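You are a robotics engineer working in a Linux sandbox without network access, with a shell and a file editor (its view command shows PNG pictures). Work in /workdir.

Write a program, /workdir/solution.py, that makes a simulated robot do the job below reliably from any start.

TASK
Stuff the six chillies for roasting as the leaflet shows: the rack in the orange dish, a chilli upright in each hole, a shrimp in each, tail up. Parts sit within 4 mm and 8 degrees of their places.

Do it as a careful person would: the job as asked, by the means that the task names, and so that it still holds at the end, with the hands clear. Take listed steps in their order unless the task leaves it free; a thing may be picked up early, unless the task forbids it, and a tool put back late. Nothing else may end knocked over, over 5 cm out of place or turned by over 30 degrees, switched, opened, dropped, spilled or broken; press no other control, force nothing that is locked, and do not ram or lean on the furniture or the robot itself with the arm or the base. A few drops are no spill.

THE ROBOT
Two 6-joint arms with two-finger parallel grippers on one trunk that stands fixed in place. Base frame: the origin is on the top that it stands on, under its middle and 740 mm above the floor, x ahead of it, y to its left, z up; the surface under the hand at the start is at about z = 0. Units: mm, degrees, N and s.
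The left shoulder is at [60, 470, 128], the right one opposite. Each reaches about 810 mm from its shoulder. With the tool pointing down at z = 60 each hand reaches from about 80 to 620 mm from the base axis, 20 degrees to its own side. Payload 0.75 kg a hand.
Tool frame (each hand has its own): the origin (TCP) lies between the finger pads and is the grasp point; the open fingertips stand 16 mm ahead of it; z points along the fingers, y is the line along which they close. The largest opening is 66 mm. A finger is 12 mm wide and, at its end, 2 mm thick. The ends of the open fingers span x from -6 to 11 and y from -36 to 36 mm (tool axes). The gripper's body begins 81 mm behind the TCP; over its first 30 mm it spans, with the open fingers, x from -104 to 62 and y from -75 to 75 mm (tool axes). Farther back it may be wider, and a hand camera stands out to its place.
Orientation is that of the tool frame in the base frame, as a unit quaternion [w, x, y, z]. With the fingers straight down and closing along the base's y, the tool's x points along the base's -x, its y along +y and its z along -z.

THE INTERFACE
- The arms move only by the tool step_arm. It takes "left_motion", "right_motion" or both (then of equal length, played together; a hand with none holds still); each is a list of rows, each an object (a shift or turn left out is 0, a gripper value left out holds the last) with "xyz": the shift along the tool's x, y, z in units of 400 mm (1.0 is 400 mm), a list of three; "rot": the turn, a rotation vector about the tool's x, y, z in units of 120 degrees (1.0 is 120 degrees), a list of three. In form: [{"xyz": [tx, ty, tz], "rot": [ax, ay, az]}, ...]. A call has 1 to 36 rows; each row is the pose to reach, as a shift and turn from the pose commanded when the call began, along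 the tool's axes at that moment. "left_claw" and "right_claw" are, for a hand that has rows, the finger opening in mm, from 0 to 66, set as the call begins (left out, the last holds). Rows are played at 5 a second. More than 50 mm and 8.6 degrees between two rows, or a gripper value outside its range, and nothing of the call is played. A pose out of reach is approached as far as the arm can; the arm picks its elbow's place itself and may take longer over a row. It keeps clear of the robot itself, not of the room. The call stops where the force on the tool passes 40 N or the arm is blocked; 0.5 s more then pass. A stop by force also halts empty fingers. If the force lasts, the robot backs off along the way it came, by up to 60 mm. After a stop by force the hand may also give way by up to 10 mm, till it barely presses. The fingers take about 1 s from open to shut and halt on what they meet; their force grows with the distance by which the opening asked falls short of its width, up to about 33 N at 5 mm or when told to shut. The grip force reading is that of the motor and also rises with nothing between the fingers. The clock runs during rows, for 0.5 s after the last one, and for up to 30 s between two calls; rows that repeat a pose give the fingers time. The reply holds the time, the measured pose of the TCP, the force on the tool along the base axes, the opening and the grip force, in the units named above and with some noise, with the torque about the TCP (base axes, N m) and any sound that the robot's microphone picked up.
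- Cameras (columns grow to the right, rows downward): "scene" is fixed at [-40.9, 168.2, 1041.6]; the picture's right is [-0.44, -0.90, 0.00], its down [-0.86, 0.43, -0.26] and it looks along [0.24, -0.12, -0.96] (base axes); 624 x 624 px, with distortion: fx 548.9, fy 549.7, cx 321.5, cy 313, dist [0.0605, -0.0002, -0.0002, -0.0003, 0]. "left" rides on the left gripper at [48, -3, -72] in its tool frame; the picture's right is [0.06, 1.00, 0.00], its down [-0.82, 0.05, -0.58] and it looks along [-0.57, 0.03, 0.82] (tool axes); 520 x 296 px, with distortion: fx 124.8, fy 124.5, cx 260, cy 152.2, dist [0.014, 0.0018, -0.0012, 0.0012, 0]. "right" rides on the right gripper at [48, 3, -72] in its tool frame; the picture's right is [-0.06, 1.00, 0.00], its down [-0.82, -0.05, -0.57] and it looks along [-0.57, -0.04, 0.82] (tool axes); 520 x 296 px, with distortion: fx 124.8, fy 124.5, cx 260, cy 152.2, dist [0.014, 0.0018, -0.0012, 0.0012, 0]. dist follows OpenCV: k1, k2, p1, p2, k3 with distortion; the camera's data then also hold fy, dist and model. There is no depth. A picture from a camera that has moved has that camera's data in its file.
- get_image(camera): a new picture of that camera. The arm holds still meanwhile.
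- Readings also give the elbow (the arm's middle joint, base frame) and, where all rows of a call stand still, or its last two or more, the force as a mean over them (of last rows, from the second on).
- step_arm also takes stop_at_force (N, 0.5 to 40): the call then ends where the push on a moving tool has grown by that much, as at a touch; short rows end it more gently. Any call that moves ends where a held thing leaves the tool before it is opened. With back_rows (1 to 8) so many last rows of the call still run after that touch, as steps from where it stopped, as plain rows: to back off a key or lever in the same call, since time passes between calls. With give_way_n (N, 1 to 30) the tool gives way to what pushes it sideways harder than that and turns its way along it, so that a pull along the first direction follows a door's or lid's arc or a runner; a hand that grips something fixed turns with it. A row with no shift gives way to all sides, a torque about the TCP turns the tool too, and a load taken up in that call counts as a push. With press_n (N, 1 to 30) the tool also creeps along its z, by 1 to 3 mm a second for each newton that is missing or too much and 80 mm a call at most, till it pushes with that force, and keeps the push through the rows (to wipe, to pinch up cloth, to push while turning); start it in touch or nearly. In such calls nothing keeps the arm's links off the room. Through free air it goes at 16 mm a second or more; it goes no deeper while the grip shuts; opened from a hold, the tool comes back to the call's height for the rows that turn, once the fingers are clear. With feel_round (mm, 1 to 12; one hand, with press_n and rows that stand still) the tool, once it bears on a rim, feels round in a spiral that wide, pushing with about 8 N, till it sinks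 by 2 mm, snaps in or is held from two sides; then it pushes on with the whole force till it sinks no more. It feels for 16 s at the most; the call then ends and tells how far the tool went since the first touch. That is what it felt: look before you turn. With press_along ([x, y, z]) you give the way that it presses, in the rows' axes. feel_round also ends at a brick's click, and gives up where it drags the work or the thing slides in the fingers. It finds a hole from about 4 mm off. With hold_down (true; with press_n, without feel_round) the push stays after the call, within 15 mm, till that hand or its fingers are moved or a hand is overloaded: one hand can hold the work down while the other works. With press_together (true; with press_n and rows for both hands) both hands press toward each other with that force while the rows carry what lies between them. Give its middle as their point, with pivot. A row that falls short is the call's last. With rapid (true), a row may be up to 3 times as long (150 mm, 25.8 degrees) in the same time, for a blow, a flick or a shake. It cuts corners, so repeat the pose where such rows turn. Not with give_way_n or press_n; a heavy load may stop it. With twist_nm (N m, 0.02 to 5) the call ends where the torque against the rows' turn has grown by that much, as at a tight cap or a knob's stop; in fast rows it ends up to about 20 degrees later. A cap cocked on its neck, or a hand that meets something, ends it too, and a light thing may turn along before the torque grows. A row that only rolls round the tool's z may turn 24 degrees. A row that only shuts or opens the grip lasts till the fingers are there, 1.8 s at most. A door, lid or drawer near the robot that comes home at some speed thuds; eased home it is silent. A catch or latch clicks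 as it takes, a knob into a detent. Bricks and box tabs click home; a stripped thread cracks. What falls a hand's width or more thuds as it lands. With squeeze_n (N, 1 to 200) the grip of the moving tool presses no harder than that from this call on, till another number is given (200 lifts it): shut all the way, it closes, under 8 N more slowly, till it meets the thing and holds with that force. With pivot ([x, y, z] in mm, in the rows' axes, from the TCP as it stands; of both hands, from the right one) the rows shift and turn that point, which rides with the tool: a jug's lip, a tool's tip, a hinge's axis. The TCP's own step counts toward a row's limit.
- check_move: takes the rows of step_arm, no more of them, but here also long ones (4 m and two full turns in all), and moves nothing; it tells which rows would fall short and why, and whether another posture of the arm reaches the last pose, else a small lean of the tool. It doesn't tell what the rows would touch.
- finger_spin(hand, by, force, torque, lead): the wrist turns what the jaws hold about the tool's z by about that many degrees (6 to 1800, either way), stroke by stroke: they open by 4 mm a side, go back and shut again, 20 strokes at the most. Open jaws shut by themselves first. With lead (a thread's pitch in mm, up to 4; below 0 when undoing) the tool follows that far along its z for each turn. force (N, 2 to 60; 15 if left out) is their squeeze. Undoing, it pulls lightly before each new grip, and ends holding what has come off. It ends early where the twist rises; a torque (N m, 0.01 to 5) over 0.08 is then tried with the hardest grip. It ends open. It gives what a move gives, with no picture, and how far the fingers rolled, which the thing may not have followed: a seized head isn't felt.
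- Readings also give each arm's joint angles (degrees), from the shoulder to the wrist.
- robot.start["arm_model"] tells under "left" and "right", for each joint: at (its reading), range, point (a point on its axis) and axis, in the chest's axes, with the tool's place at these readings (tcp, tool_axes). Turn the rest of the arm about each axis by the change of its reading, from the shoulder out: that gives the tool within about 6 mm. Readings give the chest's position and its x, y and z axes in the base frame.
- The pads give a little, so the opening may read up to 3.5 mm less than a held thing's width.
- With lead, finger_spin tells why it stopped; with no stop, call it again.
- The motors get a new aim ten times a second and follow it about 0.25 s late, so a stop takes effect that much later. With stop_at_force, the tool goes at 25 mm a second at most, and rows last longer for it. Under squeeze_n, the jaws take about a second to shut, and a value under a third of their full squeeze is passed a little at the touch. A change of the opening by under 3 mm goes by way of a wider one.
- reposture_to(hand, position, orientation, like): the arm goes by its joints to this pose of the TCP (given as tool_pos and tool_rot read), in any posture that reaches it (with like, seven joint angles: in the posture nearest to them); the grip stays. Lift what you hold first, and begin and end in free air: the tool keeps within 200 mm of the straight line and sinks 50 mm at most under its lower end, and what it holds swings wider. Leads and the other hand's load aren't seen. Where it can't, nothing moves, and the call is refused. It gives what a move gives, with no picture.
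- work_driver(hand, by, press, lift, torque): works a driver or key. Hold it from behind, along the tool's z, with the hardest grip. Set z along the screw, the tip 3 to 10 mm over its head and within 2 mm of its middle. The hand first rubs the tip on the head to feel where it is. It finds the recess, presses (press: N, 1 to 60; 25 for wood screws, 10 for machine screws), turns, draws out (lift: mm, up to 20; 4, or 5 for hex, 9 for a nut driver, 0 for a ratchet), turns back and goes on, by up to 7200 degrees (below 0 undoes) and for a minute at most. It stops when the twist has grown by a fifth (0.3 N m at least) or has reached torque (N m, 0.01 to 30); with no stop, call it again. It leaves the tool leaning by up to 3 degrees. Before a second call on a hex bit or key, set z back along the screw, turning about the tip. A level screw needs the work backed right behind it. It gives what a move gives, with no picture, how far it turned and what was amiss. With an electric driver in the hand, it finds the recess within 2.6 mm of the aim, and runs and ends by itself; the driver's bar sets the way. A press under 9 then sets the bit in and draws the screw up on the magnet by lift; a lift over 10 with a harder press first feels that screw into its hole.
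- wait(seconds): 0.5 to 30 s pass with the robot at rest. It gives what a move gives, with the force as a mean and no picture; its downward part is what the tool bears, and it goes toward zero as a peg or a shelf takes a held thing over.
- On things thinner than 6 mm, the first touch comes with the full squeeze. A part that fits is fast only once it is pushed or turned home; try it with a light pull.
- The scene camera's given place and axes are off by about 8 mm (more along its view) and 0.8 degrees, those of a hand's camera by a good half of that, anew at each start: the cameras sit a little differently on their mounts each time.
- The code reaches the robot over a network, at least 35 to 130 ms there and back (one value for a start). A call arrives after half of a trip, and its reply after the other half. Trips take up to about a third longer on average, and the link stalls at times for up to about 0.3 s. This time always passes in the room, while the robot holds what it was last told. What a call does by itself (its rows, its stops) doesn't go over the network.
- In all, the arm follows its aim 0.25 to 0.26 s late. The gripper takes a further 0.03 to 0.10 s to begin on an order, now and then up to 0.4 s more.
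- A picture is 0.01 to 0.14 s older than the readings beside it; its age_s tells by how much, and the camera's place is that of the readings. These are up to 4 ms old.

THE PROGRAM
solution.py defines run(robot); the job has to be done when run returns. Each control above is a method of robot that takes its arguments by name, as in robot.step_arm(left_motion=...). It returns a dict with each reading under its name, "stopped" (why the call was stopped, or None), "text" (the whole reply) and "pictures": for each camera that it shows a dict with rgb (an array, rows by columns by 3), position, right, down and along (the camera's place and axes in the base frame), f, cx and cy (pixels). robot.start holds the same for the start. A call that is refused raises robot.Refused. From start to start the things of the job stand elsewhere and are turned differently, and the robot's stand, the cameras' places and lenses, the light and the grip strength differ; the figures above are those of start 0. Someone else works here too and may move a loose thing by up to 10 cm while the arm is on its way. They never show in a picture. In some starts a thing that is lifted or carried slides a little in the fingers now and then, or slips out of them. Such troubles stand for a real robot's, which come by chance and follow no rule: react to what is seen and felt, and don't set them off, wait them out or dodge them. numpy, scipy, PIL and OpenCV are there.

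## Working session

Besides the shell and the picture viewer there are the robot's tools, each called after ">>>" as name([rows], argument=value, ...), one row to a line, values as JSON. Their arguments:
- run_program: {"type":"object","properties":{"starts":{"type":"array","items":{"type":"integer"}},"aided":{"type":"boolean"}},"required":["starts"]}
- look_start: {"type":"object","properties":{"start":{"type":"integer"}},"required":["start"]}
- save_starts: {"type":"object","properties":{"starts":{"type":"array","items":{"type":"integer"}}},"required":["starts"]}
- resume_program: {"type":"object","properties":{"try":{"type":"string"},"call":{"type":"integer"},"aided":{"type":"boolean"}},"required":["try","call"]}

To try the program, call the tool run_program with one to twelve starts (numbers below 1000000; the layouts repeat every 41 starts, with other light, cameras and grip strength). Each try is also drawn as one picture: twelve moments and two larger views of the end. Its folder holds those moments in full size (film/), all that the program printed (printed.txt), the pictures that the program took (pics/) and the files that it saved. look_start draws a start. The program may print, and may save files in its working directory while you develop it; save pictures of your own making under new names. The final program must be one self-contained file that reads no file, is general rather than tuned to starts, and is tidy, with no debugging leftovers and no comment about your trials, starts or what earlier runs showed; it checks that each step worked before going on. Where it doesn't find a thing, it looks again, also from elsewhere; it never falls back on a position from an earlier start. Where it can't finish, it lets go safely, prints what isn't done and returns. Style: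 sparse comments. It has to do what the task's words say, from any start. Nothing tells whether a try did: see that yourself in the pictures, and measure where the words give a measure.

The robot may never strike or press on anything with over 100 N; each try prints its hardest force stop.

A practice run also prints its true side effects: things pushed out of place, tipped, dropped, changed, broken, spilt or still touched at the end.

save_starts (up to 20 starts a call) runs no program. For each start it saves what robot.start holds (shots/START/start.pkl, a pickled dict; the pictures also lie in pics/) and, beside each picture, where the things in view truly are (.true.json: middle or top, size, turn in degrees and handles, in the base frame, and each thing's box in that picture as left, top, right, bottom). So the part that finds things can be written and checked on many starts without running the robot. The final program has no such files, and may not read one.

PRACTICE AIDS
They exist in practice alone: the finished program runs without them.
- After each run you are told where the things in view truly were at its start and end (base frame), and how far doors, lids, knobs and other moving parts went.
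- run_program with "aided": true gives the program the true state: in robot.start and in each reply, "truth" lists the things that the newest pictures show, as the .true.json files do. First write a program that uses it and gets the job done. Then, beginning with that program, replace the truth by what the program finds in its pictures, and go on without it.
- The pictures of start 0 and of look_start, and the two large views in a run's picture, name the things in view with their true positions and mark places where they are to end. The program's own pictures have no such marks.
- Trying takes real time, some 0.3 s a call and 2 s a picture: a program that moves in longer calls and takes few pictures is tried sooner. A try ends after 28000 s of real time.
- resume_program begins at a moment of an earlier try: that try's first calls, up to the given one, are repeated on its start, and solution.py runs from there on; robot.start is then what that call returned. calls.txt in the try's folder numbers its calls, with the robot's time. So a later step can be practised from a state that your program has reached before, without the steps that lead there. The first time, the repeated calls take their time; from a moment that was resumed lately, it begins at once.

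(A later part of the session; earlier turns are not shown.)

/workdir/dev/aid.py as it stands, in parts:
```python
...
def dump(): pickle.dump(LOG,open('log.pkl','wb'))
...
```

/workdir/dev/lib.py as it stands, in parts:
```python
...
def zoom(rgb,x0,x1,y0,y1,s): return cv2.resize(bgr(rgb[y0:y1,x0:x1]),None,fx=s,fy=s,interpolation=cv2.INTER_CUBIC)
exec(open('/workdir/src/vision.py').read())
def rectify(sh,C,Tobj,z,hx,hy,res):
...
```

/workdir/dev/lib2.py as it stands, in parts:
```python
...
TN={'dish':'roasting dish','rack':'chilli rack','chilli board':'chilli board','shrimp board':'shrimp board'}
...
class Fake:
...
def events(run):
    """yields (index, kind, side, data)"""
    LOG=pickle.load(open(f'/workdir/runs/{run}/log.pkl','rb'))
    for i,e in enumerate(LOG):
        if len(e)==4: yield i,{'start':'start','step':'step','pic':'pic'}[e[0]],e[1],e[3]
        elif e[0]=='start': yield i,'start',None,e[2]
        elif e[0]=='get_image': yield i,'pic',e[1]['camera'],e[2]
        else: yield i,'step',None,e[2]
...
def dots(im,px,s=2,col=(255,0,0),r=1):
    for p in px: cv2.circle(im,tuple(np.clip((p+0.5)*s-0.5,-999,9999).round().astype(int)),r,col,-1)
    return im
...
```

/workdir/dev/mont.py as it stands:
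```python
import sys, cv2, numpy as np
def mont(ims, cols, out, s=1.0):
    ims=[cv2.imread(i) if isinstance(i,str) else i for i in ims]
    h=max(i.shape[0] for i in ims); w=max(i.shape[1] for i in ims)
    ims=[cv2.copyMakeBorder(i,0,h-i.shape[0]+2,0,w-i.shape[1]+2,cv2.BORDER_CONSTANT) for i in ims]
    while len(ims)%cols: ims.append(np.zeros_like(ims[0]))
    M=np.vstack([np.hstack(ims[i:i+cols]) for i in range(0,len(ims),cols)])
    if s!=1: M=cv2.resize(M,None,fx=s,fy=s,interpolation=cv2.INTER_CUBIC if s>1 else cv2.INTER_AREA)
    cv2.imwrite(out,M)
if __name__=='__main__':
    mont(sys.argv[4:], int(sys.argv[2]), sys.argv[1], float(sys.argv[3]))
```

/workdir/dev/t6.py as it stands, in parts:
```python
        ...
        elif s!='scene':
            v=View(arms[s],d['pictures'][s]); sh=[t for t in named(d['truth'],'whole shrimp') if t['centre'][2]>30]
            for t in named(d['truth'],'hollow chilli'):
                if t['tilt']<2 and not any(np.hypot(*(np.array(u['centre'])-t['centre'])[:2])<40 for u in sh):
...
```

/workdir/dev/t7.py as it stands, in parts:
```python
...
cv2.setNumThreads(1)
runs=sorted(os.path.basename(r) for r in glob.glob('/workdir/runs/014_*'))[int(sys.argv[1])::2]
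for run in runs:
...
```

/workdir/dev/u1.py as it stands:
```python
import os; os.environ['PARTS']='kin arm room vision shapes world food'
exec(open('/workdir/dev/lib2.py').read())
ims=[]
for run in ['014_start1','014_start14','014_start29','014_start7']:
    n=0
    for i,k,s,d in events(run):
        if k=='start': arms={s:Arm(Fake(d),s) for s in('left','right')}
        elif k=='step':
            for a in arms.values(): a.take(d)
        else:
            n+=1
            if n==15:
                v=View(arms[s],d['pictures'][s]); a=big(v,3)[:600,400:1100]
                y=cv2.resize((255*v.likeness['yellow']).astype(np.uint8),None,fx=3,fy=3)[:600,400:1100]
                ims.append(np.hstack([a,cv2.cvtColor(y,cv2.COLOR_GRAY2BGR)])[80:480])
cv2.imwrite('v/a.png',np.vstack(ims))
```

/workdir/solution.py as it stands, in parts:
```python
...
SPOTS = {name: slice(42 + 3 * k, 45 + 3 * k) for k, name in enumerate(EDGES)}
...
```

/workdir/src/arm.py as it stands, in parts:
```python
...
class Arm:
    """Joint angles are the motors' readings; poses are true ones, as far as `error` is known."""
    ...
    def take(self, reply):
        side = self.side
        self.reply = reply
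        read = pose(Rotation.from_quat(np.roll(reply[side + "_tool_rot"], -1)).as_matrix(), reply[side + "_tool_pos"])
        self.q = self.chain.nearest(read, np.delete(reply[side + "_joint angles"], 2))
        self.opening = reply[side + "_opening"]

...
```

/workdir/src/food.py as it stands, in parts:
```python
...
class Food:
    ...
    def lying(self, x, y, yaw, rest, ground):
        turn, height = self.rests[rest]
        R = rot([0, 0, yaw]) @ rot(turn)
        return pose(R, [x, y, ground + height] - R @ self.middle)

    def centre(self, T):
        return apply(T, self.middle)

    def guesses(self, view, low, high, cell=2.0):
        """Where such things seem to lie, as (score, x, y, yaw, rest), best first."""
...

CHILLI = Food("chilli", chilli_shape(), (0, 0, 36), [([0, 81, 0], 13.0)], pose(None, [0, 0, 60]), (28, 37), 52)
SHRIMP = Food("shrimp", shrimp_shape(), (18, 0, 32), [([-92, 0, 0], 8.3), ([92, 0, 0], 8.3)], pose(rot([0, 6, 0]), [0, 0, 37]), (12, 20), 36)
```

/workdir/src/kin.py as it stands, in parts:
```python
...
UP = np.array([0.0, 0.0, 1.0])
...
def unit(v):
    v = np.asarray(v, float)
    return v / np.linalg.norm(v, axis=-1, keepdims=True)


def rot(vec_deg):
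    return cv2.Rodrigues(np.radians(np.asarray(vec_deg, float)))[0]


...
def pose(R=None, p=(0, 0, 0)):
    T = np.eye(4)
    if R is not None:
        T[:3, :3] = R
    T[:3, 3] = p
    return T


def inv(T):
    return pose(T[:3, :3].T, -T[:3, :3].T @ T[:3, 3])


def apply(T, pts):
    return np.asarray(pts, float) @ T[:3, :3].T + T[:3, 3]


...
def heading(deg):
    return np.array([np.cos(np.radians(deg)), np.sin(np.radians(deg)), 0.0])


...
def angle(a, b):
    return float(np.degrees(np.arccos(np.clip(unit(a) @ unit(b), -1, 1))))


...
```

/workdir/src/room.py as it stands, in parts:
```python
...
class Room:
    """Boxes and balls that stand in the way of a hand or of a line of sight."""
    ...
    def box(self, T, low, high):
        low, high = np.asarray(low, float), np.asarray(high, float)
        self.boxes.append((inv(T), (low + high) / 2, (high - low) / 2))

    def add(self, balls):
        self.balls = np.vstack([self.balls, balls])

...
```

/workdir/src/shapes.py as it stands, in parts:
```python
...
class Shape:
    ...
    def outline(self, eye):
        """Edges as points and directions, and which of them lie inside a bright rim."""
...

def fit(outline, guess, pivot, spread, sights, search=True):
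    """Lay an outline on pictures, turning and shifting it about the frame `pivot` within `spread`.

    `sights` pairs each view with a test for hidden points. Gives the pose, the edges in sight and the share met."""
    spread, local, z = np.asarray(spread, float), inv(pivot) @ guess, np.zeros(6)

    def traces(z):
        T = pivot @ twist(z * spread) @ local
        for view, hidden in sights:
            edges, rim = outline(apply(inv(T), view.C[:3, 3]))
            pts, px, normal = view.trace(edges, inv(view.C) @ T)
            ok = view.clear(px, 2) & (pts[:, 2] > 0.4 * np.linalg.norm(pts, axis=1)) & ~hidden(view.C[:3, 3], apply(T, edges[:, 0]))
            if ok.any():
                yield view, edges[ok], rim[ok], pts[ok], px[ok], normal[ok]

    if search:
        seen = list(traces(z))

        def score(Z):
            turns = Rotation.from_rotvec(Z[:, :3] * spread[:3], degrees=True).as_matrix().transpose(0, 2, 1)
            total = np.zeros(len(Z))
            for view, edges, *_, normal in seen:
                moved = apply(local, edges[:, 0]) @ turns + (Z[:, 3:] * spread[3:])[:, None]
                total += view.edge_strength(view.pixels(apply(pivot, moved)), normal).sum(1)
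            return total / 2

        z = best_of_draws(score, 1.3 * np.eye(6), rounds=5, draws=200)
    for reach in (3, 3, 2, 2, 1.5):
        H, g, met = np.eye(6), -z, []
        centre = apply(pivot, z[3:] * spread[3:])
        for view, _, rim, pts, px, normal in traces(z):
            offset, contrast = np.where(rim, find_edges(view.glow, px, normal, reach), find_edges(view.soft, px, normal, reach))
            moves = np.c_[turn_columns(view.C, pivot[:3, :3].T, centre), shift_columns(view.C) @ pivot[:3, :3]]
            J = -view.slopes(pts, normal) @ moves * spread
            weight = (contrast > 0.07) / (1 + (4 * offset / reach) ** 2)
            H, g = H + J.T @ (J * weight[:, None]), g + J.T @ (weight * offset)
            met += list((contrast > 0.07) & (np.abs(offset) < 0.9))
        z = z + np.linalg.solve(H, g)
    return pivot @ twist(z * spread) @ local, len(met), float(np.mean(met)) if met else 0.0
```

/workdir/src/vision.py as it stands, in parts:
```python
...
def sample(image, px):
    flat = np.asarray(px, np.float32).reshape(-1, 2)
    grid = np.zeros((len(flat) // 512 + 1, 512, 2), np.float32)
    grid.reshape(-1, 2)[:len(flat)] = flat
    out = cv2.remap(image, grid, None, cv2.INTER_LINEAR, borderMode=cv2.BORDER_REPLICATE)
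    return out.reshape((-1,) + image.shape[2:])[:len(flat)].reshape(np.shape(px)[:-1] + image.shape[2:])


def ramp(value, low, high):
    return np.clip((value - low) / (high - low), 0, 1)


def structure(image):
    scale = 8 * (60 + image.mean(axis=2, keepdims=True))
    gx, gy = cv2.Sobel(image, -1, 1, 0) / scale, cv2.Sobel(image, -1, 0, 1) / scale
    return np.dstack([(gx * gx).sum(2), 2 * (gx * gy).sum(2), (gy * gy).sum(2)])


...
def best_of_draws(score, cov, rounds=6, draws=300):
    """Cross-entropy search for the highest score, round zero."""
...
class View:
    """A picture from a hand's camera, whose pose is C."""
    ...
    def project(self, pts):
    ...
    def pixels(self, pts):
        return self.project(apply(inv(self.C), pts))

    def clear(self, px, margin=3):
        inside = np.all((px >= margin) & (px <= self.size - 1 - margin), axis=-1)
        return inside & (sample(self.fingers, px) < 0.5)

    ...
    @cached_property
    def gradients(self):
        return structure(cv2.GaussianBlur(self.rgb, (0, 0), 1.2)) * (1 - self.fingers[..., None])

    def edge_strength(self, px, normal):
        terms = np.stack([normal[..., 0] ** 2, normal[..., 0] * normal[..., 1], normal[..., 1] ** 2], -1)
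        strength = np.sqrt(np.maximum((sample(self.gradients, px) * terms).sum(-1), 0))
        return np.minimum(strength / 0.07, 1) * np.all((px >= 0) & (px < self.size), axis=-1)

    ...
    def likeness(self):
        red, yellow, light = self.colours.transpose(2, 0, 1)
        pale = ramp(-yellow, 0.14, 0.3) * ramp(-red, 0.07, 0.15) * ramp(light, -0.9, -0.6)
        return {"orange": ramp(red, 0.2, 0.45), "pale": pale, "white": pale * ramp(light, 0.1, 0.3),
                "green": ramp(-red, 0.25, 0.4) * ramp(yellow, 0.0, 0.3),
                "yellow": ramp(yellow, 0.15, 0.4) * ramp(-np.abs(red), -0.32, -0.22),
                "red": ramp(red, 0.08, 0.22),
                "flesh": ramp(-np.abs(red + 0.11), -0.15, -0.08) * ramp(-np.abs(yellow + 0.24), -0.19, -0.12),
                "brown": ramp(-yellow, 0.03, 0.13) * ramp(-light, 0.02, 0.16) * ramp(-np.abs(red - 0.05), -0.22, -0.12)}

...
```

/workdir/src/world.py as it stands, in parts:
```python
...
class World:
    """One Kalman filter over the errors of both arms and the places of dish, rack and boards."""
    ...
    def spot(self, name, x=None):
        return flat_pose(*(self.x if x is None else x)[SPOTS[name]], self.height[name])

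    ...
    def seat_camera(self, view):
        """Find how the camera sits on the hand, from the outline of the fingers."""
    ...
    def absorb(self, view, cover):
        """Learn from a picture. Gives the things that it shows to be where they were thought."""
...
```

View /workdir/v/a.png

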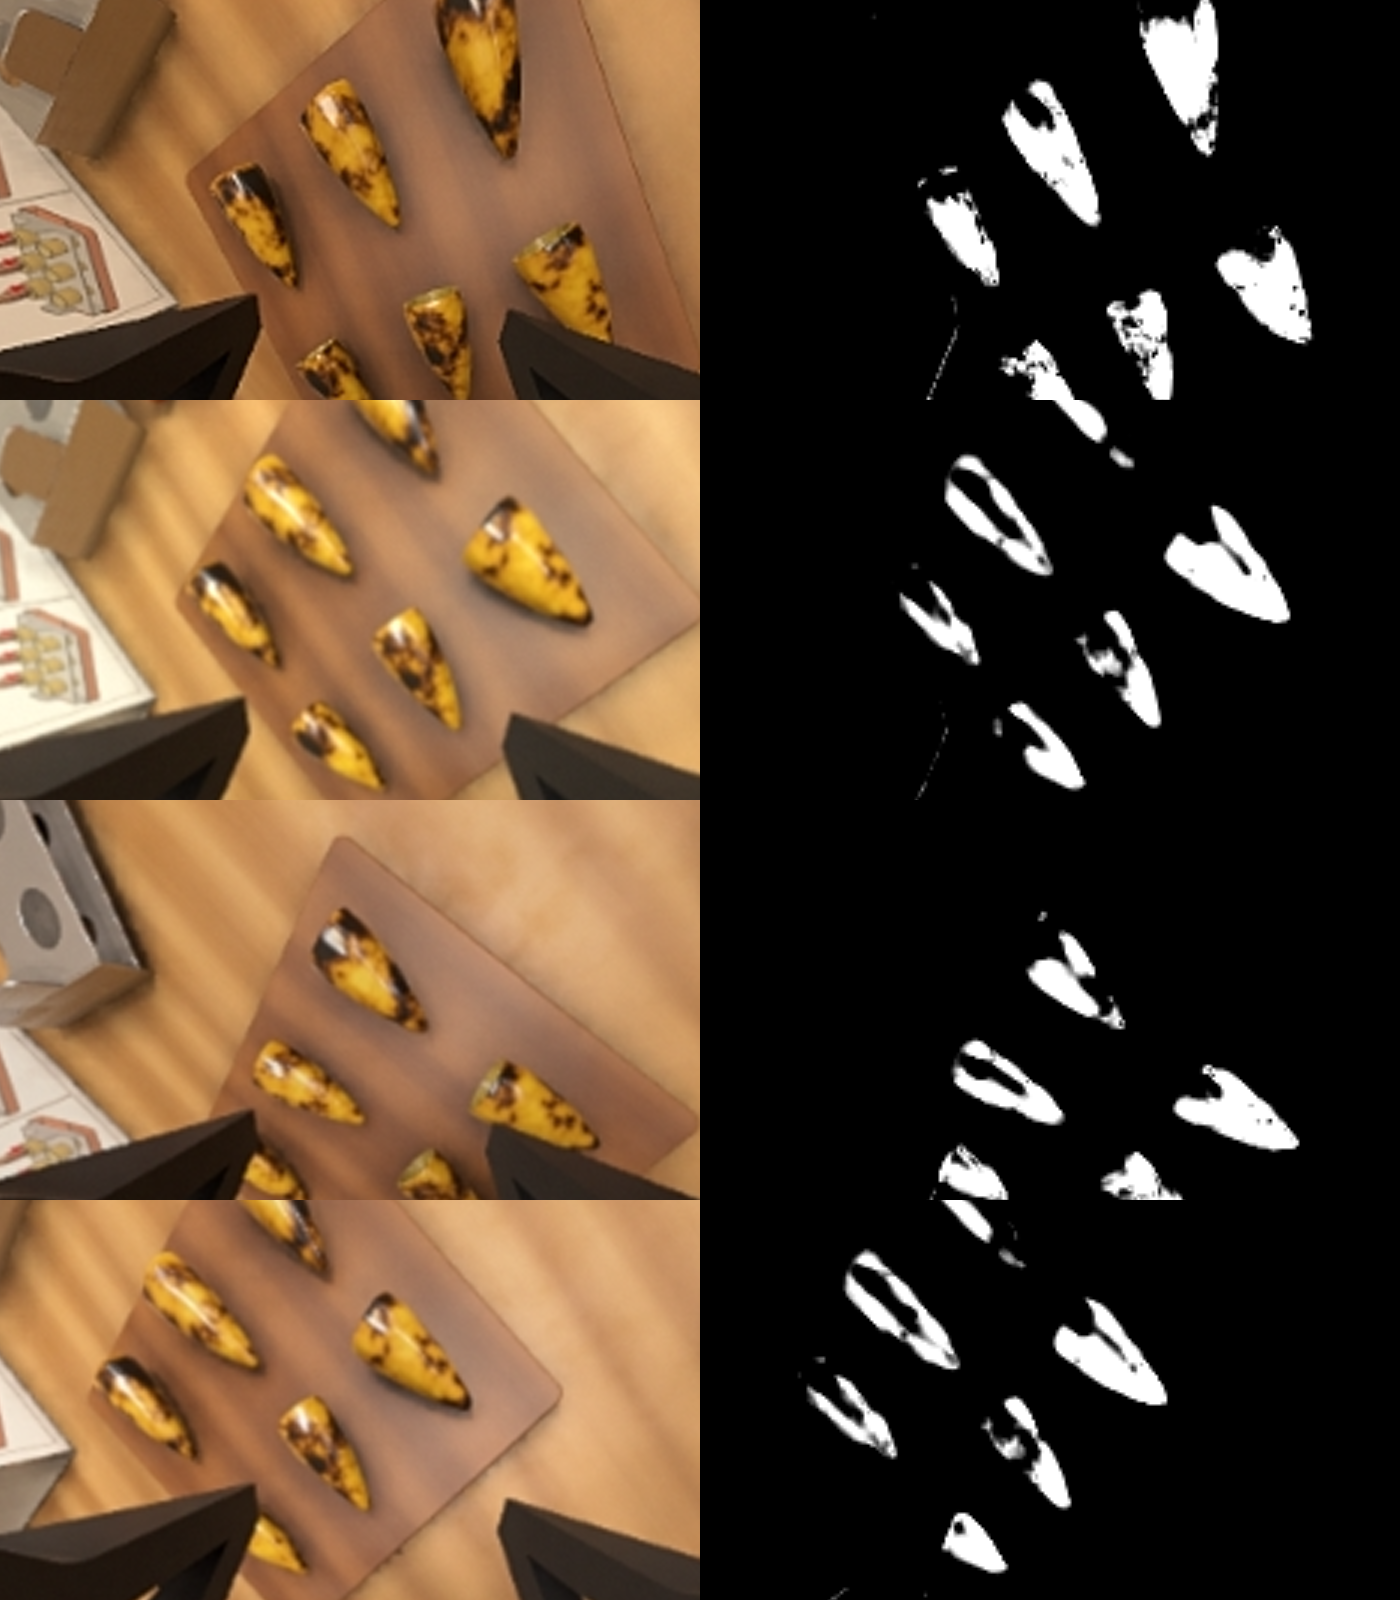

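```bash
cd /workdir; cat > dev/u2.py <<'E'
import os; os.environ['PARTS']='kin arm room vision shapes world food'
exec(open('/workdir/dev/lib2.py').read())
cv2.setNumThreads(1)
def chilli_pose(t):
    a=heading(t['yaw']+66)*np.cos(np.radians(9))+UP*np.sin(np.radians(9)); y=unit(np.cross(UP,a))
    return pose(np.c_[np.cross(y,a),y,a],np.array(t['centre'])-36*a)
def shrimp_pose(t):
    R=rot([0,0,t['yaw']])@rot([-t['tilt'],0,0])
    return pose(R,np.array(t['centre'])-R@[18,0,32])
out=[]
for run in sorted(os.path.basename(r) for r in glob.glob('/workdir/runs/014_*'))[int(sys.argv[1])::2]:
    tr={}; items=[]
    for i,k,s,d in events(run):
        for t in d.get('truth',[]):
            tr.setdefault(t['name'],t)
            if t['name'] in('hollow chilli','whole shrimp') and all(np.linalg.norm(np.subtract(t['centre'],u['centre']))>5 for u in items): items.append(t)
    def cover(name):
        r=Room()
        if name!='rack' and 'rack' in W.known: r.box(W.spot('rack'),[-93,-58,0],[93,58,42])
        return r
    n=0
    for i,k,s,d in events(run):
        if k=='start':
            arms={s:Arm(Fake(d),s) for s in('left','right')}; W=World(arms.values())
            for nm in TN: W.x[SPOTS[nm]]=tr[TN[nm]]['centre'][:2]+[tr[TN[nm]]['yaw']]; W.P[SPOTS[nm],SPOTS[nm]]=np.eye(3)*0.16
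            W.known=set(TN)
        elif k=='step':
            for a in arms.values(): a.take(d)
        else:
            v=View(arms[s],d['pictures'][s]); W.seat_camera(v); ok=W.absorb(v,cover); n+=1
            D=dict(v.__dict__); D['arm']=None
            for a in('gradients','colours','likeness','redness','glow','soft'): D.pop(a,None)
            D['rgb']=D['rgb'].astype(np.uint8); D['fingers']=D['fingers'].astype(np.uint8)
            out.append((run[9:],n,D,[chilli_pose(t) for t in items if 'chilli' in t['name']],[shrimp_pose(t) for t in items if 'shrimp' in t['name']],tr,ok))
pickle.dump(out,open(f'/tmp/views{sys.argv[1]}.pkl','wb'))
E
(python3 dev/u2.py 0 & python3 dev/u2.py 1; wait); ls -la /tmp/views*.pkl
```

```text
-rw-r--r-- 1 agent agent 49462198 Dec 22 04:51 /tmp/views0.pkl
-rw-r--r-- 1 agent agent 49462177 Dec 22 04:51 /tmp/views1.pkl
```

```bash
cd /workdir; cat > dev/u3.py <<'E'
import os; os.environ['PARTS']='kin arm room vision shapes world food'
exec(open('/workdir/dev/lib2.py').read())
cv2.setNumThreads(1)
def views(k):
    for run,n,D,ch,sh,tr,ok in pickle.load(open(f'/tmp/views{k}.pkl','rb')):
        v=View.__new__(View); v.__dict__.update(D); v.rgb=v.rgb.astype(np.float32); v.fingers=v.fingers.astype(np.float32); v.soft=cv2.GaussianBlur(v.rgb,(0,0),.6)
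        yield run,n,v,ch,sh,tr,ok
def whole(v,F,T,far=380):
    p=apply(inv(v.C)@T,F.shape.centres); d=np.linalg.norm(p,axis=1)
    return v.clear(v.project(p),8).all() and d.mean()<far and ((v.C[2,3]-20)/d).min()>.6
if __name__=='__main__':
  rows=[]; missed=[]
  for run,n,v,ch,sh,tr,ok in views(sys.argv[1]):
    if n not in(9,12,13,15): continue
    F=CHILLI; c=np.array(tr[F.board]['centre'][:2]); seen=set()
    for sc,x,y,yaw,rest in F.guesses(v,c-200,c+200)[:12]:
        if sc<.2: break
        T0=F.lying(x,y,yaw,rest,8)
        if not whole(v,F,T0): continue
        T,cnt,share=fit(F.shape.outline,T0,pose(None,F.centre(T0)),[1,1,6,3,3,.7],[(v,Room().hides)],colour='skin')
        k=np.argmin([np.linalg.norm(F.centre(T)-F.centre(U)) for U in ch]); U=ch[k]
        if np.linalg.norm(F.centre(T)-F.centre(U))<20: seen.add(k)
        rows.append((sc,share,np.linalg.norm(F.centre(T0)-F.centre(U)),angle(T0[:3,2],U[:3,2]),np.linalg.norm(F.centre(T)-F.centre(U)),angle(T[:3,2],U[:3,2])))
    missed+=[(run,n) for k,U in enumerate(ch) if whole(v,F,U) and k not in seen]
  R=np.array(rows); near=R[:,4]<20; good=near&(R[:,4]<3)&(R[:,5]<6)
  pc=lambda a:np.percentile(a,[0,10,50,90,100]) if len(a) else ''
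  print('n',near.sum(),'good',good.sum(),'missed',missed,'flipped',(near&(R[:,5]>90)).sum())
  for k,nm in enumerate('scan share e0 a0 e a'.split()): print(nm,pc(R[near,k]))
  print('false',(~near).sum(),pc(R[~near,0]),pc(R[~near,1]))
E
python3 - <<'E'
import re
p='/workdir/src/shapes.py'; s=open(p).read()
s=s.replace("def fit(outline, guess, pivot, spread, sights, search=True):","def fit(outline, guess, pivot, spread, sights, search=True, colour=None):")
open(p,'w').write(s)
E
time (python3 dev/u3.py 0 > /tmp/a & python3 dev/u3.py 1 > /tmp/b; wait); cat /tmp/a /tmp/b
```

```text
n 73 good 46 missed [('1', 12)] flipped 6
scan [0.34 0.44 0.53 0.59 0.64]
share [0.23 0.4  0.67 0.88 0.92]
e0 [ 1.    1.    4.   13.31 26.25]
a0 [  0.     0.99   1.98   9.48 161.97]
e [ 0.21  0.67  2.05 12.69 18.6 ]
a [  0.03   0.37   1.64   8.11 161.88]
false 36 [0.24 0.27 0.33 0.39 0.5 ] [0.26 0.31 0.43 0.62 0.65]
n 78 good 48 missed [('14', 9), ('7', 13)] flipped 7
scan [0.38 0.43 0.53 0.6  0.65]
share [0.26 0.43 0.66 0.84 0.93]
e0 [ 0.    1.    3.08 12.1  18.03]
a0 [  0.     0.99   2.96  10.17 159.89]
e [ 0.04  0.55  1.94  9.02 16.29]
a [  0.11   0.51   1.31   6.68 156.5 ]
false 38 [0.2  0.25 0.31 0.36 0.45] [0.09 0.26 0.41 0.58 0.65]
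real	0m9.521s
user	0m18.182s
sys	0m0.413s
```

```bash
cd /workdir; python3 - <<'E'
p='/workdir/src/vision.py'; s=open(p).read()
s=s.replace('''        return {"orange": ramp(red, 0.2, 0.45), "pale": pale, "white": pale * ramp(light, 0.1, 0.3),
                "green": ramp(-red, 0.25, 0.4) * ramp(yellow, 0.0, 0.3),
                "yellow": ramp(yellow, 0.15, 0.4) * ramp(-np.abs(red), -0.32, -0.22),
''','''        skin = ramp(yellow, 0.15, 0.4) * ramp(-np.abs(red), -0.32, -0.22) * (1 - self.fingers)
        blotches = np.maximum(cv2.morphologyEx(light, cv2.MORPH_BLACKHAT, disc(PB)), 2 * cv2.morphologyEx(light, cv2.MORPH_TOPHAT, disc(PT)))
        skin = np.maximum(skin, ramp(blotches, PL, PH) * cv2.dilate(skin, disc(PD)))
        return {"orange": ramp(red, 0.2, 0.45), "pale": pale, "white": pale * ramp(light, 0.1, 0.3),
                "green": ramp(-red, 0.25, 0.4) * ramp(yellow, 0.0, 0.3),
                "yellow": cv2.morphologyEx(skin, cv2.MORPH_CLOSE, disc(PC)),
''')
s=s.replace('''def structure(image):''','''PB,PT,PL,PH,PD,PC,PW=eval(__import__('os').environ.get('PP','15,7,.3,.6,21,5,1'))


def disc(size):
    return cv2.getStructuringElement(cv2.MORPH_ELLIPSE, (size, size))


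def structure(image):''')
open(p,'w').write(s)
p='/workdir/src/shapes.py'; s=open(p).read()
s=s.replace('''                total += view.edge_strength(view.pixels(apply(pivot, moved)), normal).sum(1)
''','''                px = view.pixels(apply(pivot, moved))
                total += view.edge_strength(px, normal).sum(1)
                if colour:
                    total += PW * (sample(view.likeness[colour], px - 2 * normal) - sample(view.likeness[colour], px + 2 * normal)).sum(1)
''')
open(p,'w').write(s)
E
sed -i "s/colour='skin'/colour='yellow'/; s/\[1,1,6,3,3,.7\]/[1,1,6,4,4,.7]/" dev/u3.py
for pp in 15,7,.3,.6,21,5,0 15,7,.3,.6,21,5,1 15,7,.3,.6,21,5,-1; do echo == $pp; export PP=$pp; (python3 dev/u3.py 0 > /tmp/a & python3 dev/u3.py 1 > /tmp/b; wait); head -1 /tmp/a; cat /tmp/b; done; python3 dev/u1.py
```

```text
== 15,7,.3,.6,21,5,0
n 72 good 48 missed [('1', 12)] flipped 3
n 84 good 51 missed [('14', 9), ('7', 13)] flipped 8
scan [0.39 0.49 0.6  0.68 0.72]
share [0.29 0.44 0.68 0.84 0.93]
e0 [ 0.    1.    4.74 11.51 24.19]
a0 [  0.     0.99   2.96  18.76 159.43]
e [ 0.09  0.63  2.03 10.18 18.08]
a [  0.05   0.51   1.4    8.73 160.52]
false 42 [0.2  0.27 0.35 0.41 0.51] [0.19 0.28 0.41 0.59 0.67]
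== 15,7,.3,.6,21,5,1
n 68 good 3 missed [('1', 12), ('22', 13), ('30', 9)] flipped 2
n 82 good 4 missed [('14', 9), ('18', 9), ('7', 13), ('7', 13), ('7', 13)] flipped 9
scan [0.27 0.49 0.6  0.68 0.72]
share [0.19 0.31 0.44 0.59 0.8 ]
e0 [ 0.    1.    4.3  12.91 24.19]
a0 [  0.     0.99   2.96  90.38 159.43]
e [ 0.99  4.86  9.65 15.74 19.95]
a [  0.06   0.33   4.89  92.71 157.24]
false 44 [0.2  0.27 0.36 0.46 0.64] [0.19 0.24 0.4  0.53 0.64]
== 15,7,.3,.6,21,5,-1
n 75 good 47 missed [('1', 12)] flipped 5
n 88 good 54 missed [('14', 9), ('7', 13)] flipped 12
scan [0.39 0.48 0.6  0.68 0.72]
share [0.34 0.42 0.66 0.83 0.93]
e0 [ 0.    1.    5.05 16.34 26.17]
a0 [  0.     0.99   2.96 141.56 159.43]
e [ 0.04  0.63  1.9  12.61 18.25]
a [  0.07   0.51   1.8  135.18 160.59]
false 38 [0.2  0.27 0.34 0.4  0.42] [0.17 0.28 0.39 0.63 0.69]
```

View /workdir/v/a.png

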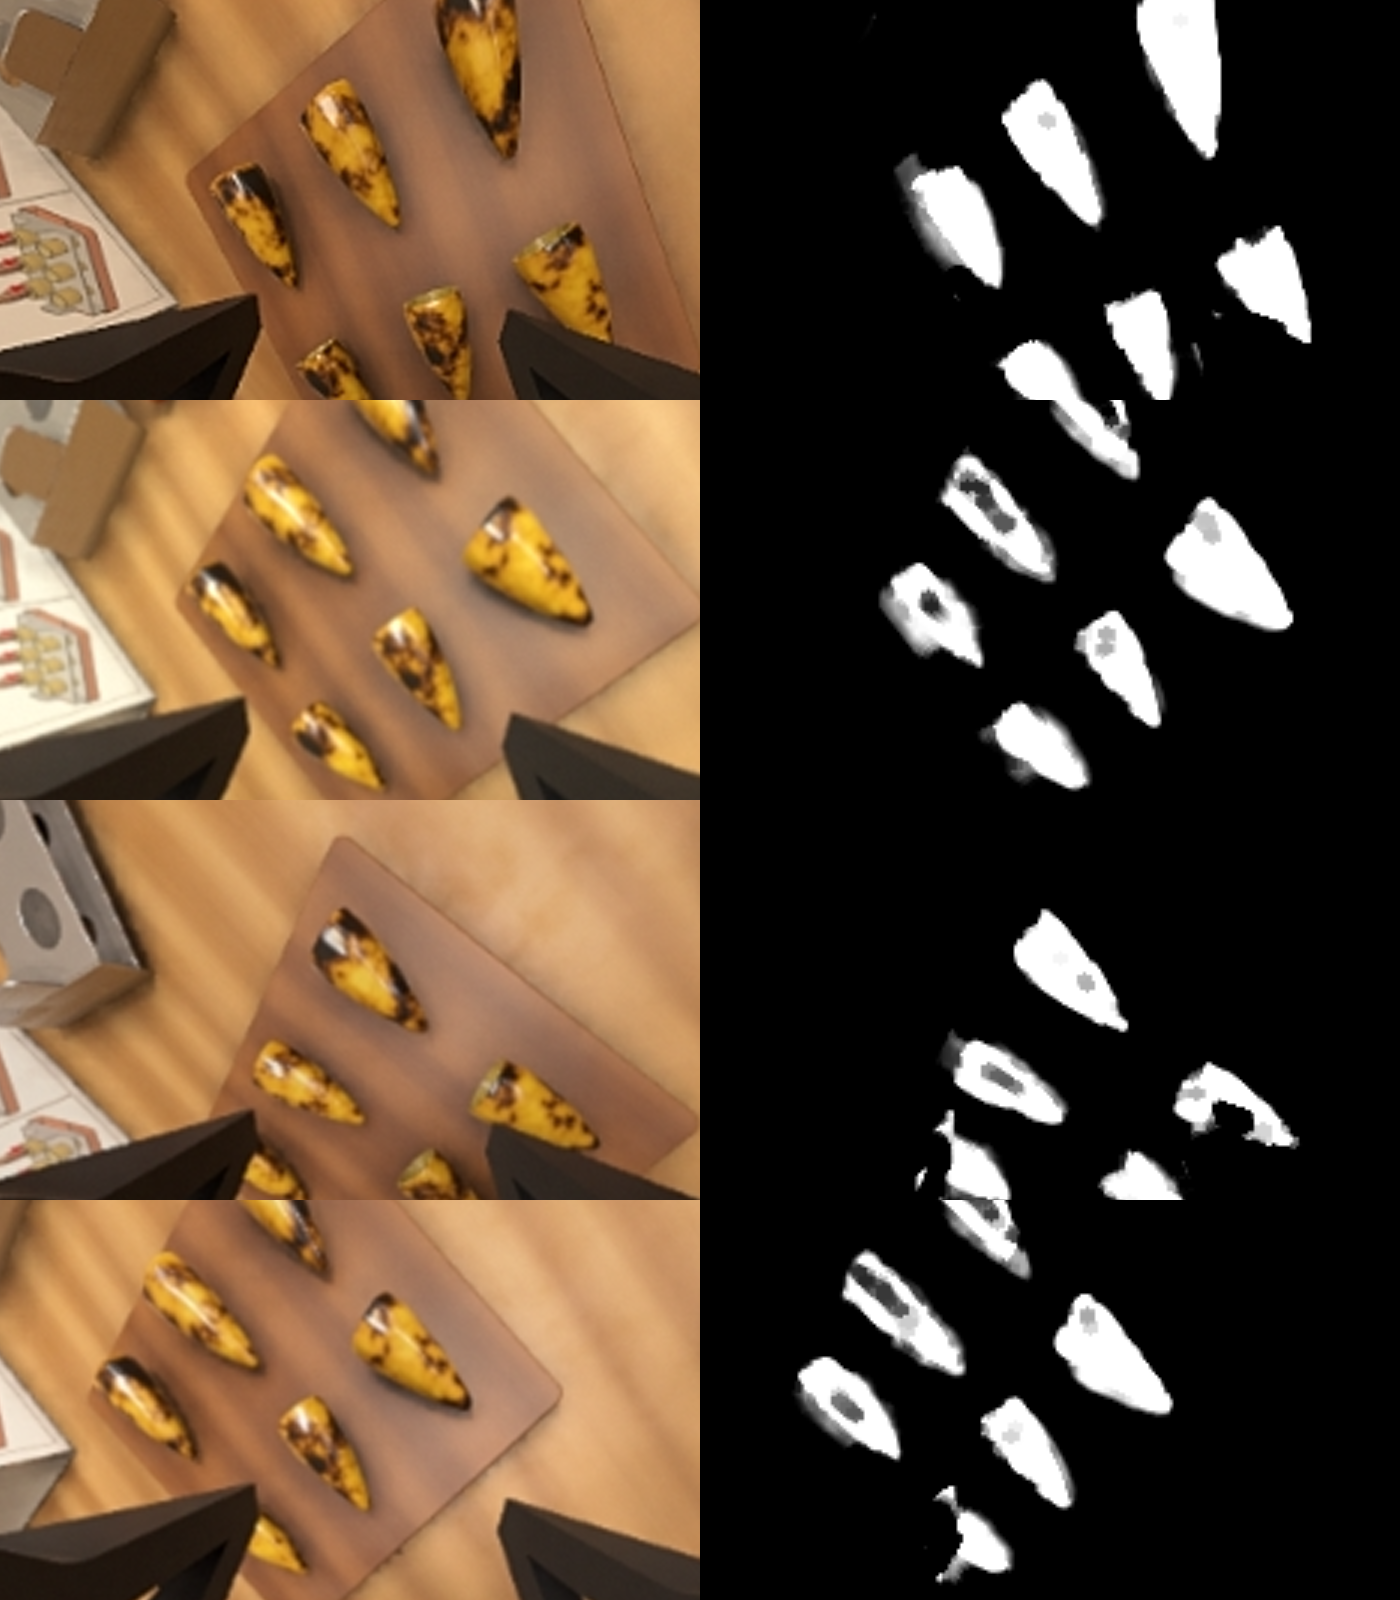

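```bash
cd /workdir; cat > dev/u4.py <<'E'
__name__='x'; exec(open('/workdir/dev/u3.py').read())
ims=[]
for run,n,v,ch,sh,tr,ok in views(sys.argv[1]):
    if n not in(9,12,13,15): continue
    F=CHILLI; c=np.array(tr[F.board]['centre'][:2]); o=''
    for sc,x,y,yaw,rest in F.guesses(v,c-200,c+200)[:12]:
        if sc<.42: break
        T0=F.lying(x,y,yaw,rest,8)
        if not whole(v,F,T0): continue
        T,cnt,share=fit(F.shape.outline,T0,pose(None,F.centre(T0)),[1,1,6,4,4,.7],[(v,Room().hides)],colour='yellow')
        k=np.argmin([np.linalg.norm(F.centre(T)-F.centre(U)) for U in ch]); U=ch[k]; e=np.linalg.norm(F.centre(T)-F.centre(U))
        o+=f' {e:.0f}'
        if e>4 and len(ims)<24:
            im=big(v,5)
            for X,col in((U,(0,255,0)),(T,(255,255,0))):
                px=v.pixels(apply(X,F.shape.outline(apply(inv(X),v.C[:3,3]))[0][:,0])); dots(im,px,5,col,1)
            c2=px.mean(0).astype(int); im=cv2.copyMakeBorder(im,110,110,110,110,0)[5*c2[1]:5*c2[1]+220,5*c2[0]:5*c2[0]+220].copy(); cv2.putText(im,f'{run}/{n} {sc:.2f}',(3,14),0,.5,(255,255,255)); ims.append(im)
    print(run,n,sorted(x[0] for x in ok),o)
ims+=[ims[0]*0]*24
cv2.imwrite('v/a.png',np.vstack([np.hstack(ims[i:i+6]) for i in range(0,24,6)]))
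E
PP=15,7,.3,.6,21,5,-1 python3 dev/u4.py 1
```

```text
14 9 ['c', 'd', 'r', 's']  2 1 3 1 4
14 12 ['c', 'r']  1 4 4 1
14 13 ['c', 'd', 'r', 's']  1 1 5 13 15
14 15 ['c', 'r']  1 1 4 6 1 4 18
18 9 ['c', 'd', 'r', 's']  2 0 4 1 0 0
18 12 ['c']  2 2 1 2 2
18 13 ['c', 'd', 'r', 's']  1 1 5 11
18 15 ['c', 'r']  1 1 0 4 2
29 9 ['c', 'r', 's']  2 4
29 12 ['c', 'd', 'r']  2 3
29 13 ['d', 'r', 's'] 
29 15 ['c', 'r']  2 0 0 2 7
31 9 ['c', 'r', 's']  4 1
31 12 ['c']  4 1 1 3 13 5
31 13 ['c', 'd', 'r', 's']  2 2 2 5
31 15 []  3
7 9 ['c', 'd', 'r', 's']  2 2 2 0
7 12 ['c']  2 1 4 5 1
7 13 ['c', 'd', 'r', 's']  1 17 1 1 17 15 4 3
7 15 ['c', 'r']  1 1 6 6 4
```

View /workdir/v/a.png

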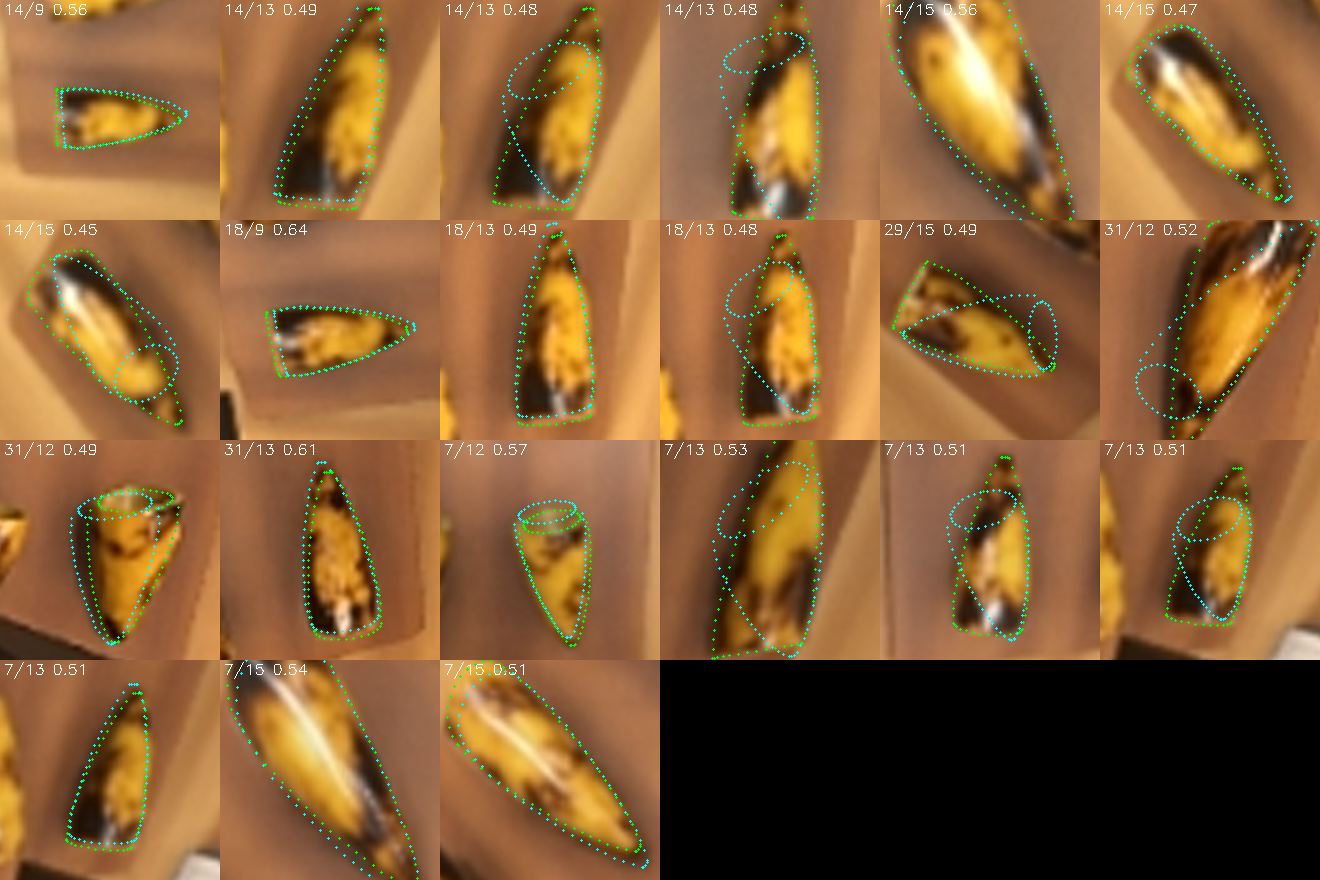

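```bash
cd /workdir; python3 - <<'E'
p='/workdir/dev/u3.py'; s=open(p).read()
a=s.index("    for sc,x,y,yaw,rest"); b=s.index("        k=np.argmin")
s=s[:a]+'''    done=[]
    for sc,x,y,yaw,rest in F.guesses(v,c-200,c+200)[:12]:
        if sc<.2: break
        T0=F.lying(x,y,yaw,rest,8)
        if not whole(v,F,T0) or any(np.linalg.norm(F.centre(T0)-p)<30 for p in done): continue
        T,cnt,share=max((fit(F.shape.outline,F.lying(x,y,yaw+f,rest,8),pose(None,F.centre(T0)),[1,1,SY,SP,SP,.7],[(v,Room().hides)],colour='yellow') for f in(0,180)),key=lambda r:r[2])
        done.append(F.centre(T))
'''+s[b:]
s=s.replace("if __name__=='__main__':","SY,SP=eval(os.environ.get('SS','8,6'))\nif __name__=='__main__':")
open(p,'w').write(s)
E
for pp in 15,7,.3,.6,21,5,0 15,7,.3,.6,21,5,-.5 15,7,.6,.9,15,5,-.5 15,7,.6,.9,15,5,-1 11,7,.5,.8,15,3,-.7 15,7,5,6,15,3,-.7; do echo == $pp; export PP=$pp; (python3 dev/u3.py 0 > /tmp/a & python3 dev/u3.py 1 > /tmp/b; wait); sed -n '1p;6p' /tmp/a; sed -n '1,3p;6,8p' /tmp/b; done
```

```text
== 15,7,.3,.6,21,5,0
n 75 good 44 missed [('1', 12)] flipped 8
e [ 0.15  0.57  2.04 14.73 19.83]
n 80 good 44 missed [('14', 9), ('7', 13)] flipped 9
scan [0.35 0.49 0.61 0.68 0.72]
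share [0.45 0.52 0.68 0.84 0.93]
e [ 0.14  0.62  2.36  9.29 19.22]
a [  0.07   0.47   1.51 150.13 161.25]
false 29 [0.2  0.26 0.35 0.41 0.42] [0.22 0.35 0.48 0.62 0.68]
== 15,7,.3,.6,21,5,-.5
n 76 good 44 missed [('1', 12)] flipped 8
e [ 0.06  0.71  2.09  9.56 19.36]
n 86 good 45 missed [('14', 9), ('7', 13)] flipped 12
scan [0.25 0.42 0.6  0.68 0.72]
share [0.39 0.5  0.67 0.84 0.93]
e [ 0.14  0.68  2.31  9.56 19.25]
a [  0.08   0.51   1.62 152.25 162.  ]
false 23 [0.2  0.27 0.33 0.4  0.42] [0.32 0.34 0.48 0.63 0.65]
== 15,7,.6,.9,15,5,-.5
n 78 good 44 missed [('1', 12)] flipped 11
e [ 0.13  0.78  2.07 10.97 19.53]
n 84 good 53 missed [('14', 9), ('7', 13)] flipped 10
scan [0.21 0.39 0.57 0.64 0.69]
share [0.39 0.5  0.71 0.84 0.93]
e [ 0.1   0.59  1.93  9.47 19.52]
a [  0.1    0.39   1.4  131.85 156.5 ]
false 25 [0.22 0.27 0.32 0.38 0.4 ] [0.31 0.35 0.45 0.63 0.65]
== 15,7,.6,.9,15,5,-1
n 79 good 44 missed [('1', 12)] flipped 12
e [ 0.13  0.83  2.1  10.54 17.65]
n 87 good 51 missed [('14', 9), ('7', 13)] flipped 13
scan [0.21 0.37 0.57 0.64 0.69]
share [0.38 0.49 0.68 0.84 0.93]
e [ 0.07  0.57  1.92 15.33 19.24]
a [  0.06   0.38   1.67 151.57 158.51]
false 23 [0.22 0.25 0.31 0.38 0.4 ] [0.3  0.33 0.46 0.61 0.67]
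== 11,7,.5,.8,15,3,-.7
n 79 good 45 missed [('1', 12)] flipped 8
e [ 0.15  0.76  2.09 10.68 17.81]
n 87 good 53 missed [('14', 9), ('7', 13)] flipped 11
scan [0.2  0.36 0.56 0.63 0.69]
share [0.39 0.51 0.69 0.84 0.93]
e [ 0.1   0.63  1.97 13.29 19.56]
a [  0.03   0.32   1.4  151.78 159.57]
false 23 [0.21 0.25 0.31 0.38 0.4 ] [0.28 0.34 0.46 0.62 0.67]
== 15,7,5,6,15,3,-.7
n 81 good 44 missed [('1', 12)] flipped 12
e [ 0.14  0.72  2.07 10.57 19.26]
n 88 good 56 missed [('14', 9), ('7', 13)] flipped 8
scan [0.28 0.37 0.52 0.6  0.65]
share [0.43 0.49 0.69 0.84 0.93]
e [ 0.1   0.71  1.84 11.71 19.56]
a [  0.02   0.42   1.31  17.71 157.72]
false 22 [0.2  0.24 0.3  0.35 0.37] [0.3  0.33 0.46 0.6  0.63]
```

```bash
cd /workdir; python3 - <<'E'
p='/workdir/src/shapes.py'; s=open(p).read()
a=s.index("    if search:"); b=s.index("    for reach in (3, 3, 2, 2, 1.5):")
s=s[:a]+'''    def score(Z, seen):
        turns = Rotation.from_rotvec(Z[:, :3] * spread[:3], degrees=True).as_matrix().transpose(0, 2, 1)
        total = np.zeros(len(Z))
        for view, edges, _, pts, _, normal in seen:
            px = view.pixels(apply(pivot, apply(local, edges[:, 0]) @ turns + (Z[:, 3:] * spread[3:])[:, None]))
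            total += view.edge_strength(px, normal).sum(1)
            if colour:
                inward = normal * view.focal[0] / pts[:, 2:]
                total += PW * sum(np.sign(mm) * sample(view.likeness[colour], px + mm * inward).sum(1) for mm in (-5, -2, 2, 5))
        return total / 2

    if search:
        seen = list(traces(z))
        z = best_of_draws(lambda Z: score(Z, seen), 1.3 * np.eye(6), rounds=5, draws=200)
'''+s[b:]
s=s.replace("len(met), float(np.mean(met)) if met else 0.0","len(met), float(np.mean(met)) if met else 0.0, score(z[None], list(traces(z)))[0] / max(len(met), 1)")
open(p,'w').write(s)
p='/workdir/dev/u3.py'; s=open(p).read()
s=s.replace("T,cnt,share=max(","T,cnt,share,mer=max(").replace("key=lambda r:r[2]","key=lambda r:r[3]").replace("rows.append((sc,share,","rows.append((sc,mer,")
s=s.replace("        rows.append(","        mt=fit(F.shape.outline,U,pose(None,F.centre(U)),[1,1,2,1,1,.7],[(v,Room().hides)],False,'yellow')[3]\n        rows.append(").replace("angle(T[:3,2],U[:3,2])))\n","angle(T[:3,2],U[:3,2]),mt-mer))\n").replace("e a'.split()","e a dm'.split()")
open(p,'w').write(s)
E
for pp in 15,7,.3,.6,21,5,.5 15,7,.6,.9,15,5,.5 15,7,.6,.9,15,5,1 15,7,.6,.9,15,5,.25 ; do echo == $pp; export PP=$pp; (python3 dev/u3.py 0 > /tmp/a & python3 dev/u3.py 1 > /tmp/b; wait); sed -n '1p;6p' /tmp/a; sed -n '1,3p;6,9p' /tmp/b; done
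```

```text
== 15,7,.3,.6,21,5,.5
n 83 good 48 missed [('1', 12)] flipped 6
e [ 0.1   0.72  2.01 12.1  19.88]
n 87 good 56 missed [('14', 9), ('7', 13)] flipped 4
scan [0.35 0.41 0.6  0.68 0.72]
share [0.5  0.58 0.82 0.9  0.95]
e [ 0.13  0.56  1.8   6.31 17.22]
a [  0.07   0.41   1.33   5.96 156.44]
dm [-0.1  -0.03 -0.    0.1   0.43]
false 24 [0.2  0.26 0.31 0.4  0.42] [0.31 0.45 0.48 0.52 0.56]
== 15,7,.6,.9,15,5,.5
n 85 good 50 missed [('1', 12)] flipped 5
e [ 0.13  0.79  2.02 12.7  19.03]
n 87 good 58 missed [('14', 9), ('7', 13)] flipped 4
scan [0.21 0.37 0.57 0.64 0.69]
share [0.48 0.55 0.79 0.89 0.93]
e [ 0.09  0.51  1.71 10.12 17.12]
a [  0.05   0.35   1.4    6.63 158.38]
dm [-0.13 -0.02  0.    0.21  0.41]
false 23 [0.22 0.25 0.31 0.38 0.4 ] [0.39 0.4  0.46 0.53 0.58]
== 15,7,.6,.9,15,5,1
n 85 good 48 missed [('1', 12)] flipped 5
e [ 0.14  0.74  2.1  11.99 19.03]
n 87 good 58 missed [('14', 9), ('7', 13)] flipped 3
scan [0.31 0.36 0.57 0.64 0.69]
share [0.59 0.76 1.11 1.29 1.37]
e [ 0.07  0.52  1.75  7.11 18.31]
a [  0.06   0.38   1.43   8.01 156.62]
dm [-0.24 -0.03  0.    0.3   0.64]
false 23 [0.21 0.23 0.31 0.38 0.4 ] [0.49 0.53 0.6  0.71 0.78]
== 15,7,.6,.9,15,5,.25
n 79 good 52 missed [('1', 12)] flipped 3
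e [ 0.13  0.77  1.66  6.98 19.17]
n 85 good 57 missed [('14', 9), ('7', 13)] flipped 3
scan [0.21 0.38 0.57 0.64 0.69]
share [0.39 0.5  0.63 0.69 0.71]
e [ 0.1   0.54  1.74  5.9  17.44]
a [  0.05   0.29   1.19   5.81 156.37]
dm [-0.09 -0.01  0.    0.06  0.27]
false 25 [0.22 0.27 0.32 0.38 0.4 ] [0.35 0.37 0.41 0.46 0.47]
```

```bash
cd /workdir; sed -i 's/(0, 0, 36), \[(\[0, 81, 0\], 13.0)\]/(0, 0, 44), [([0, 81, 0], 14.3)]/' src/food.py
sed -i 's/        done.append(F.centre(T))/        if mer<float(os.environ.get("TH",0)): continue\n        done.append(F.centre(T))/' dev/u3.py
for pp in 15,7,.3,.6,21,5,.5 15,7,.6,.9,15,5,.5 15,7,.45,.75,17,5,.5  ; do echo == $pp; export PP=$pp TH=.66; (python3 dev/u3.py 0 > /tmp/a & python3 dev/u3.py 1 > /tmp/b; wait); sed -n '1p;6p;9p' /tmp/a; sed -n '1,3p;6,9p' /tmp/b; done
```

```text
== 15,7,.3,.6,21,5,.5
n 51 good 37 missed [('1', 12), ('1', 12), ('1', 12), ('1', 12), ('1', 12), ('15', 9), ('15', 12), ('15', 12), ('15', 12), ('15', 15), ('15', 15), ('30', 9), ('30', 9), ('30', 12), ('30', 12), ('30', 12), ('5', 12), ('5', 12)] flipped 0
e [0.15 0.75 1.46 4.74 6.86]
false 0  
n 65 good 46 missed [('14', 9), ('14', 9), ('14', 12), ('14', 12), ('18', 12), ('18', 12), ('18', 12), ('29', 12), ('29', 12), ('29', 15), ('31', 12), ('7', 12), ('7', 12), ('7', 13)] flipped 0
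scan [0.48 0.51 0.62 0.68 0.73]
share [0.67 0.78 0.84 0.92 0.95]
e [0.13 0.56 1.69 4.14 6.13]
a [0.05 0.39 1.3  3.91 6.07]
dm [-0.12 -0.04 -0.01  0.01  0.04]
false 0  
== 15,7,.6,.9,15,5,.5
n 53 good 40 missed [('1', 12), ('1', 12), ('1', 12), ('1', 12), ('15', 9), ('15', 12), ('15', 12), ('15', 12), ('15', 15), ('30', 9), ('30', 9), ('30', 12), ('30', 12), ('30', 12), ('5', 12), ('5', 12), ('5', 15)] flipped 0
e [0.15 0.67 1.36 4.28 6.38]
false 0  
n 64 good 51 missed [('14', 9), ('14', 9), ('14', 9), ('14', 12), ('14', 12), ('18', 12), ('18', 12), ('29', 12), ('29', 12), ('31', 12), ('7', 12), ('7', 12), ('7', 13)] flipped 0
scan [0.47 0.52 0.6  0.65 0.69]
share [0.66 0.7  0.82 0.9  0.93]
e [0.08 0.4  1.6  3.95 4.42]
a [0.05 0.3  1.01 3.29 5.87]
dm [-0.17 -0.02 -0.    0.01  0.09]
false 0  
== 15,7,.45,.75,17,5,.5
n 51 good 38 missed [('1', 12), ('1', 12), ('1', 12), ('1', 12), ('1', 12), ('15', 9), ('15', 12), ('15', 12), ('15', 12), ('15', 15), ('30', 9), ('30', 9), ('30', 12), ('30', 12), ('30', 12), ('5', 12), ('5', 12), ('5', 15)] flipped 0
e [0.16 0.65 1.41 4.6  5.72]
false 0  
n 64 good 50 missed [('14', 9), ('14', 9), ('14', 12), ('14', 12), ('18', 12), ('18', 12), ('18', 12), ('29', 12), ('29', 12), ('31', 12), ('7', 12), ('7', 12), ('7', 13)] flipped 0
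scan [0.47 0.52 0.61 0.66 0.7 ]
share [0.66 0.74 0.85 0.92 0.93]
e [0.12 0.53 1.62 4.04 4.54]
a [0.11 0.34 1.03 4.   6.  ]
dm [-0.16 -0.04 -0.    0.01  0.07]
false 0  
```

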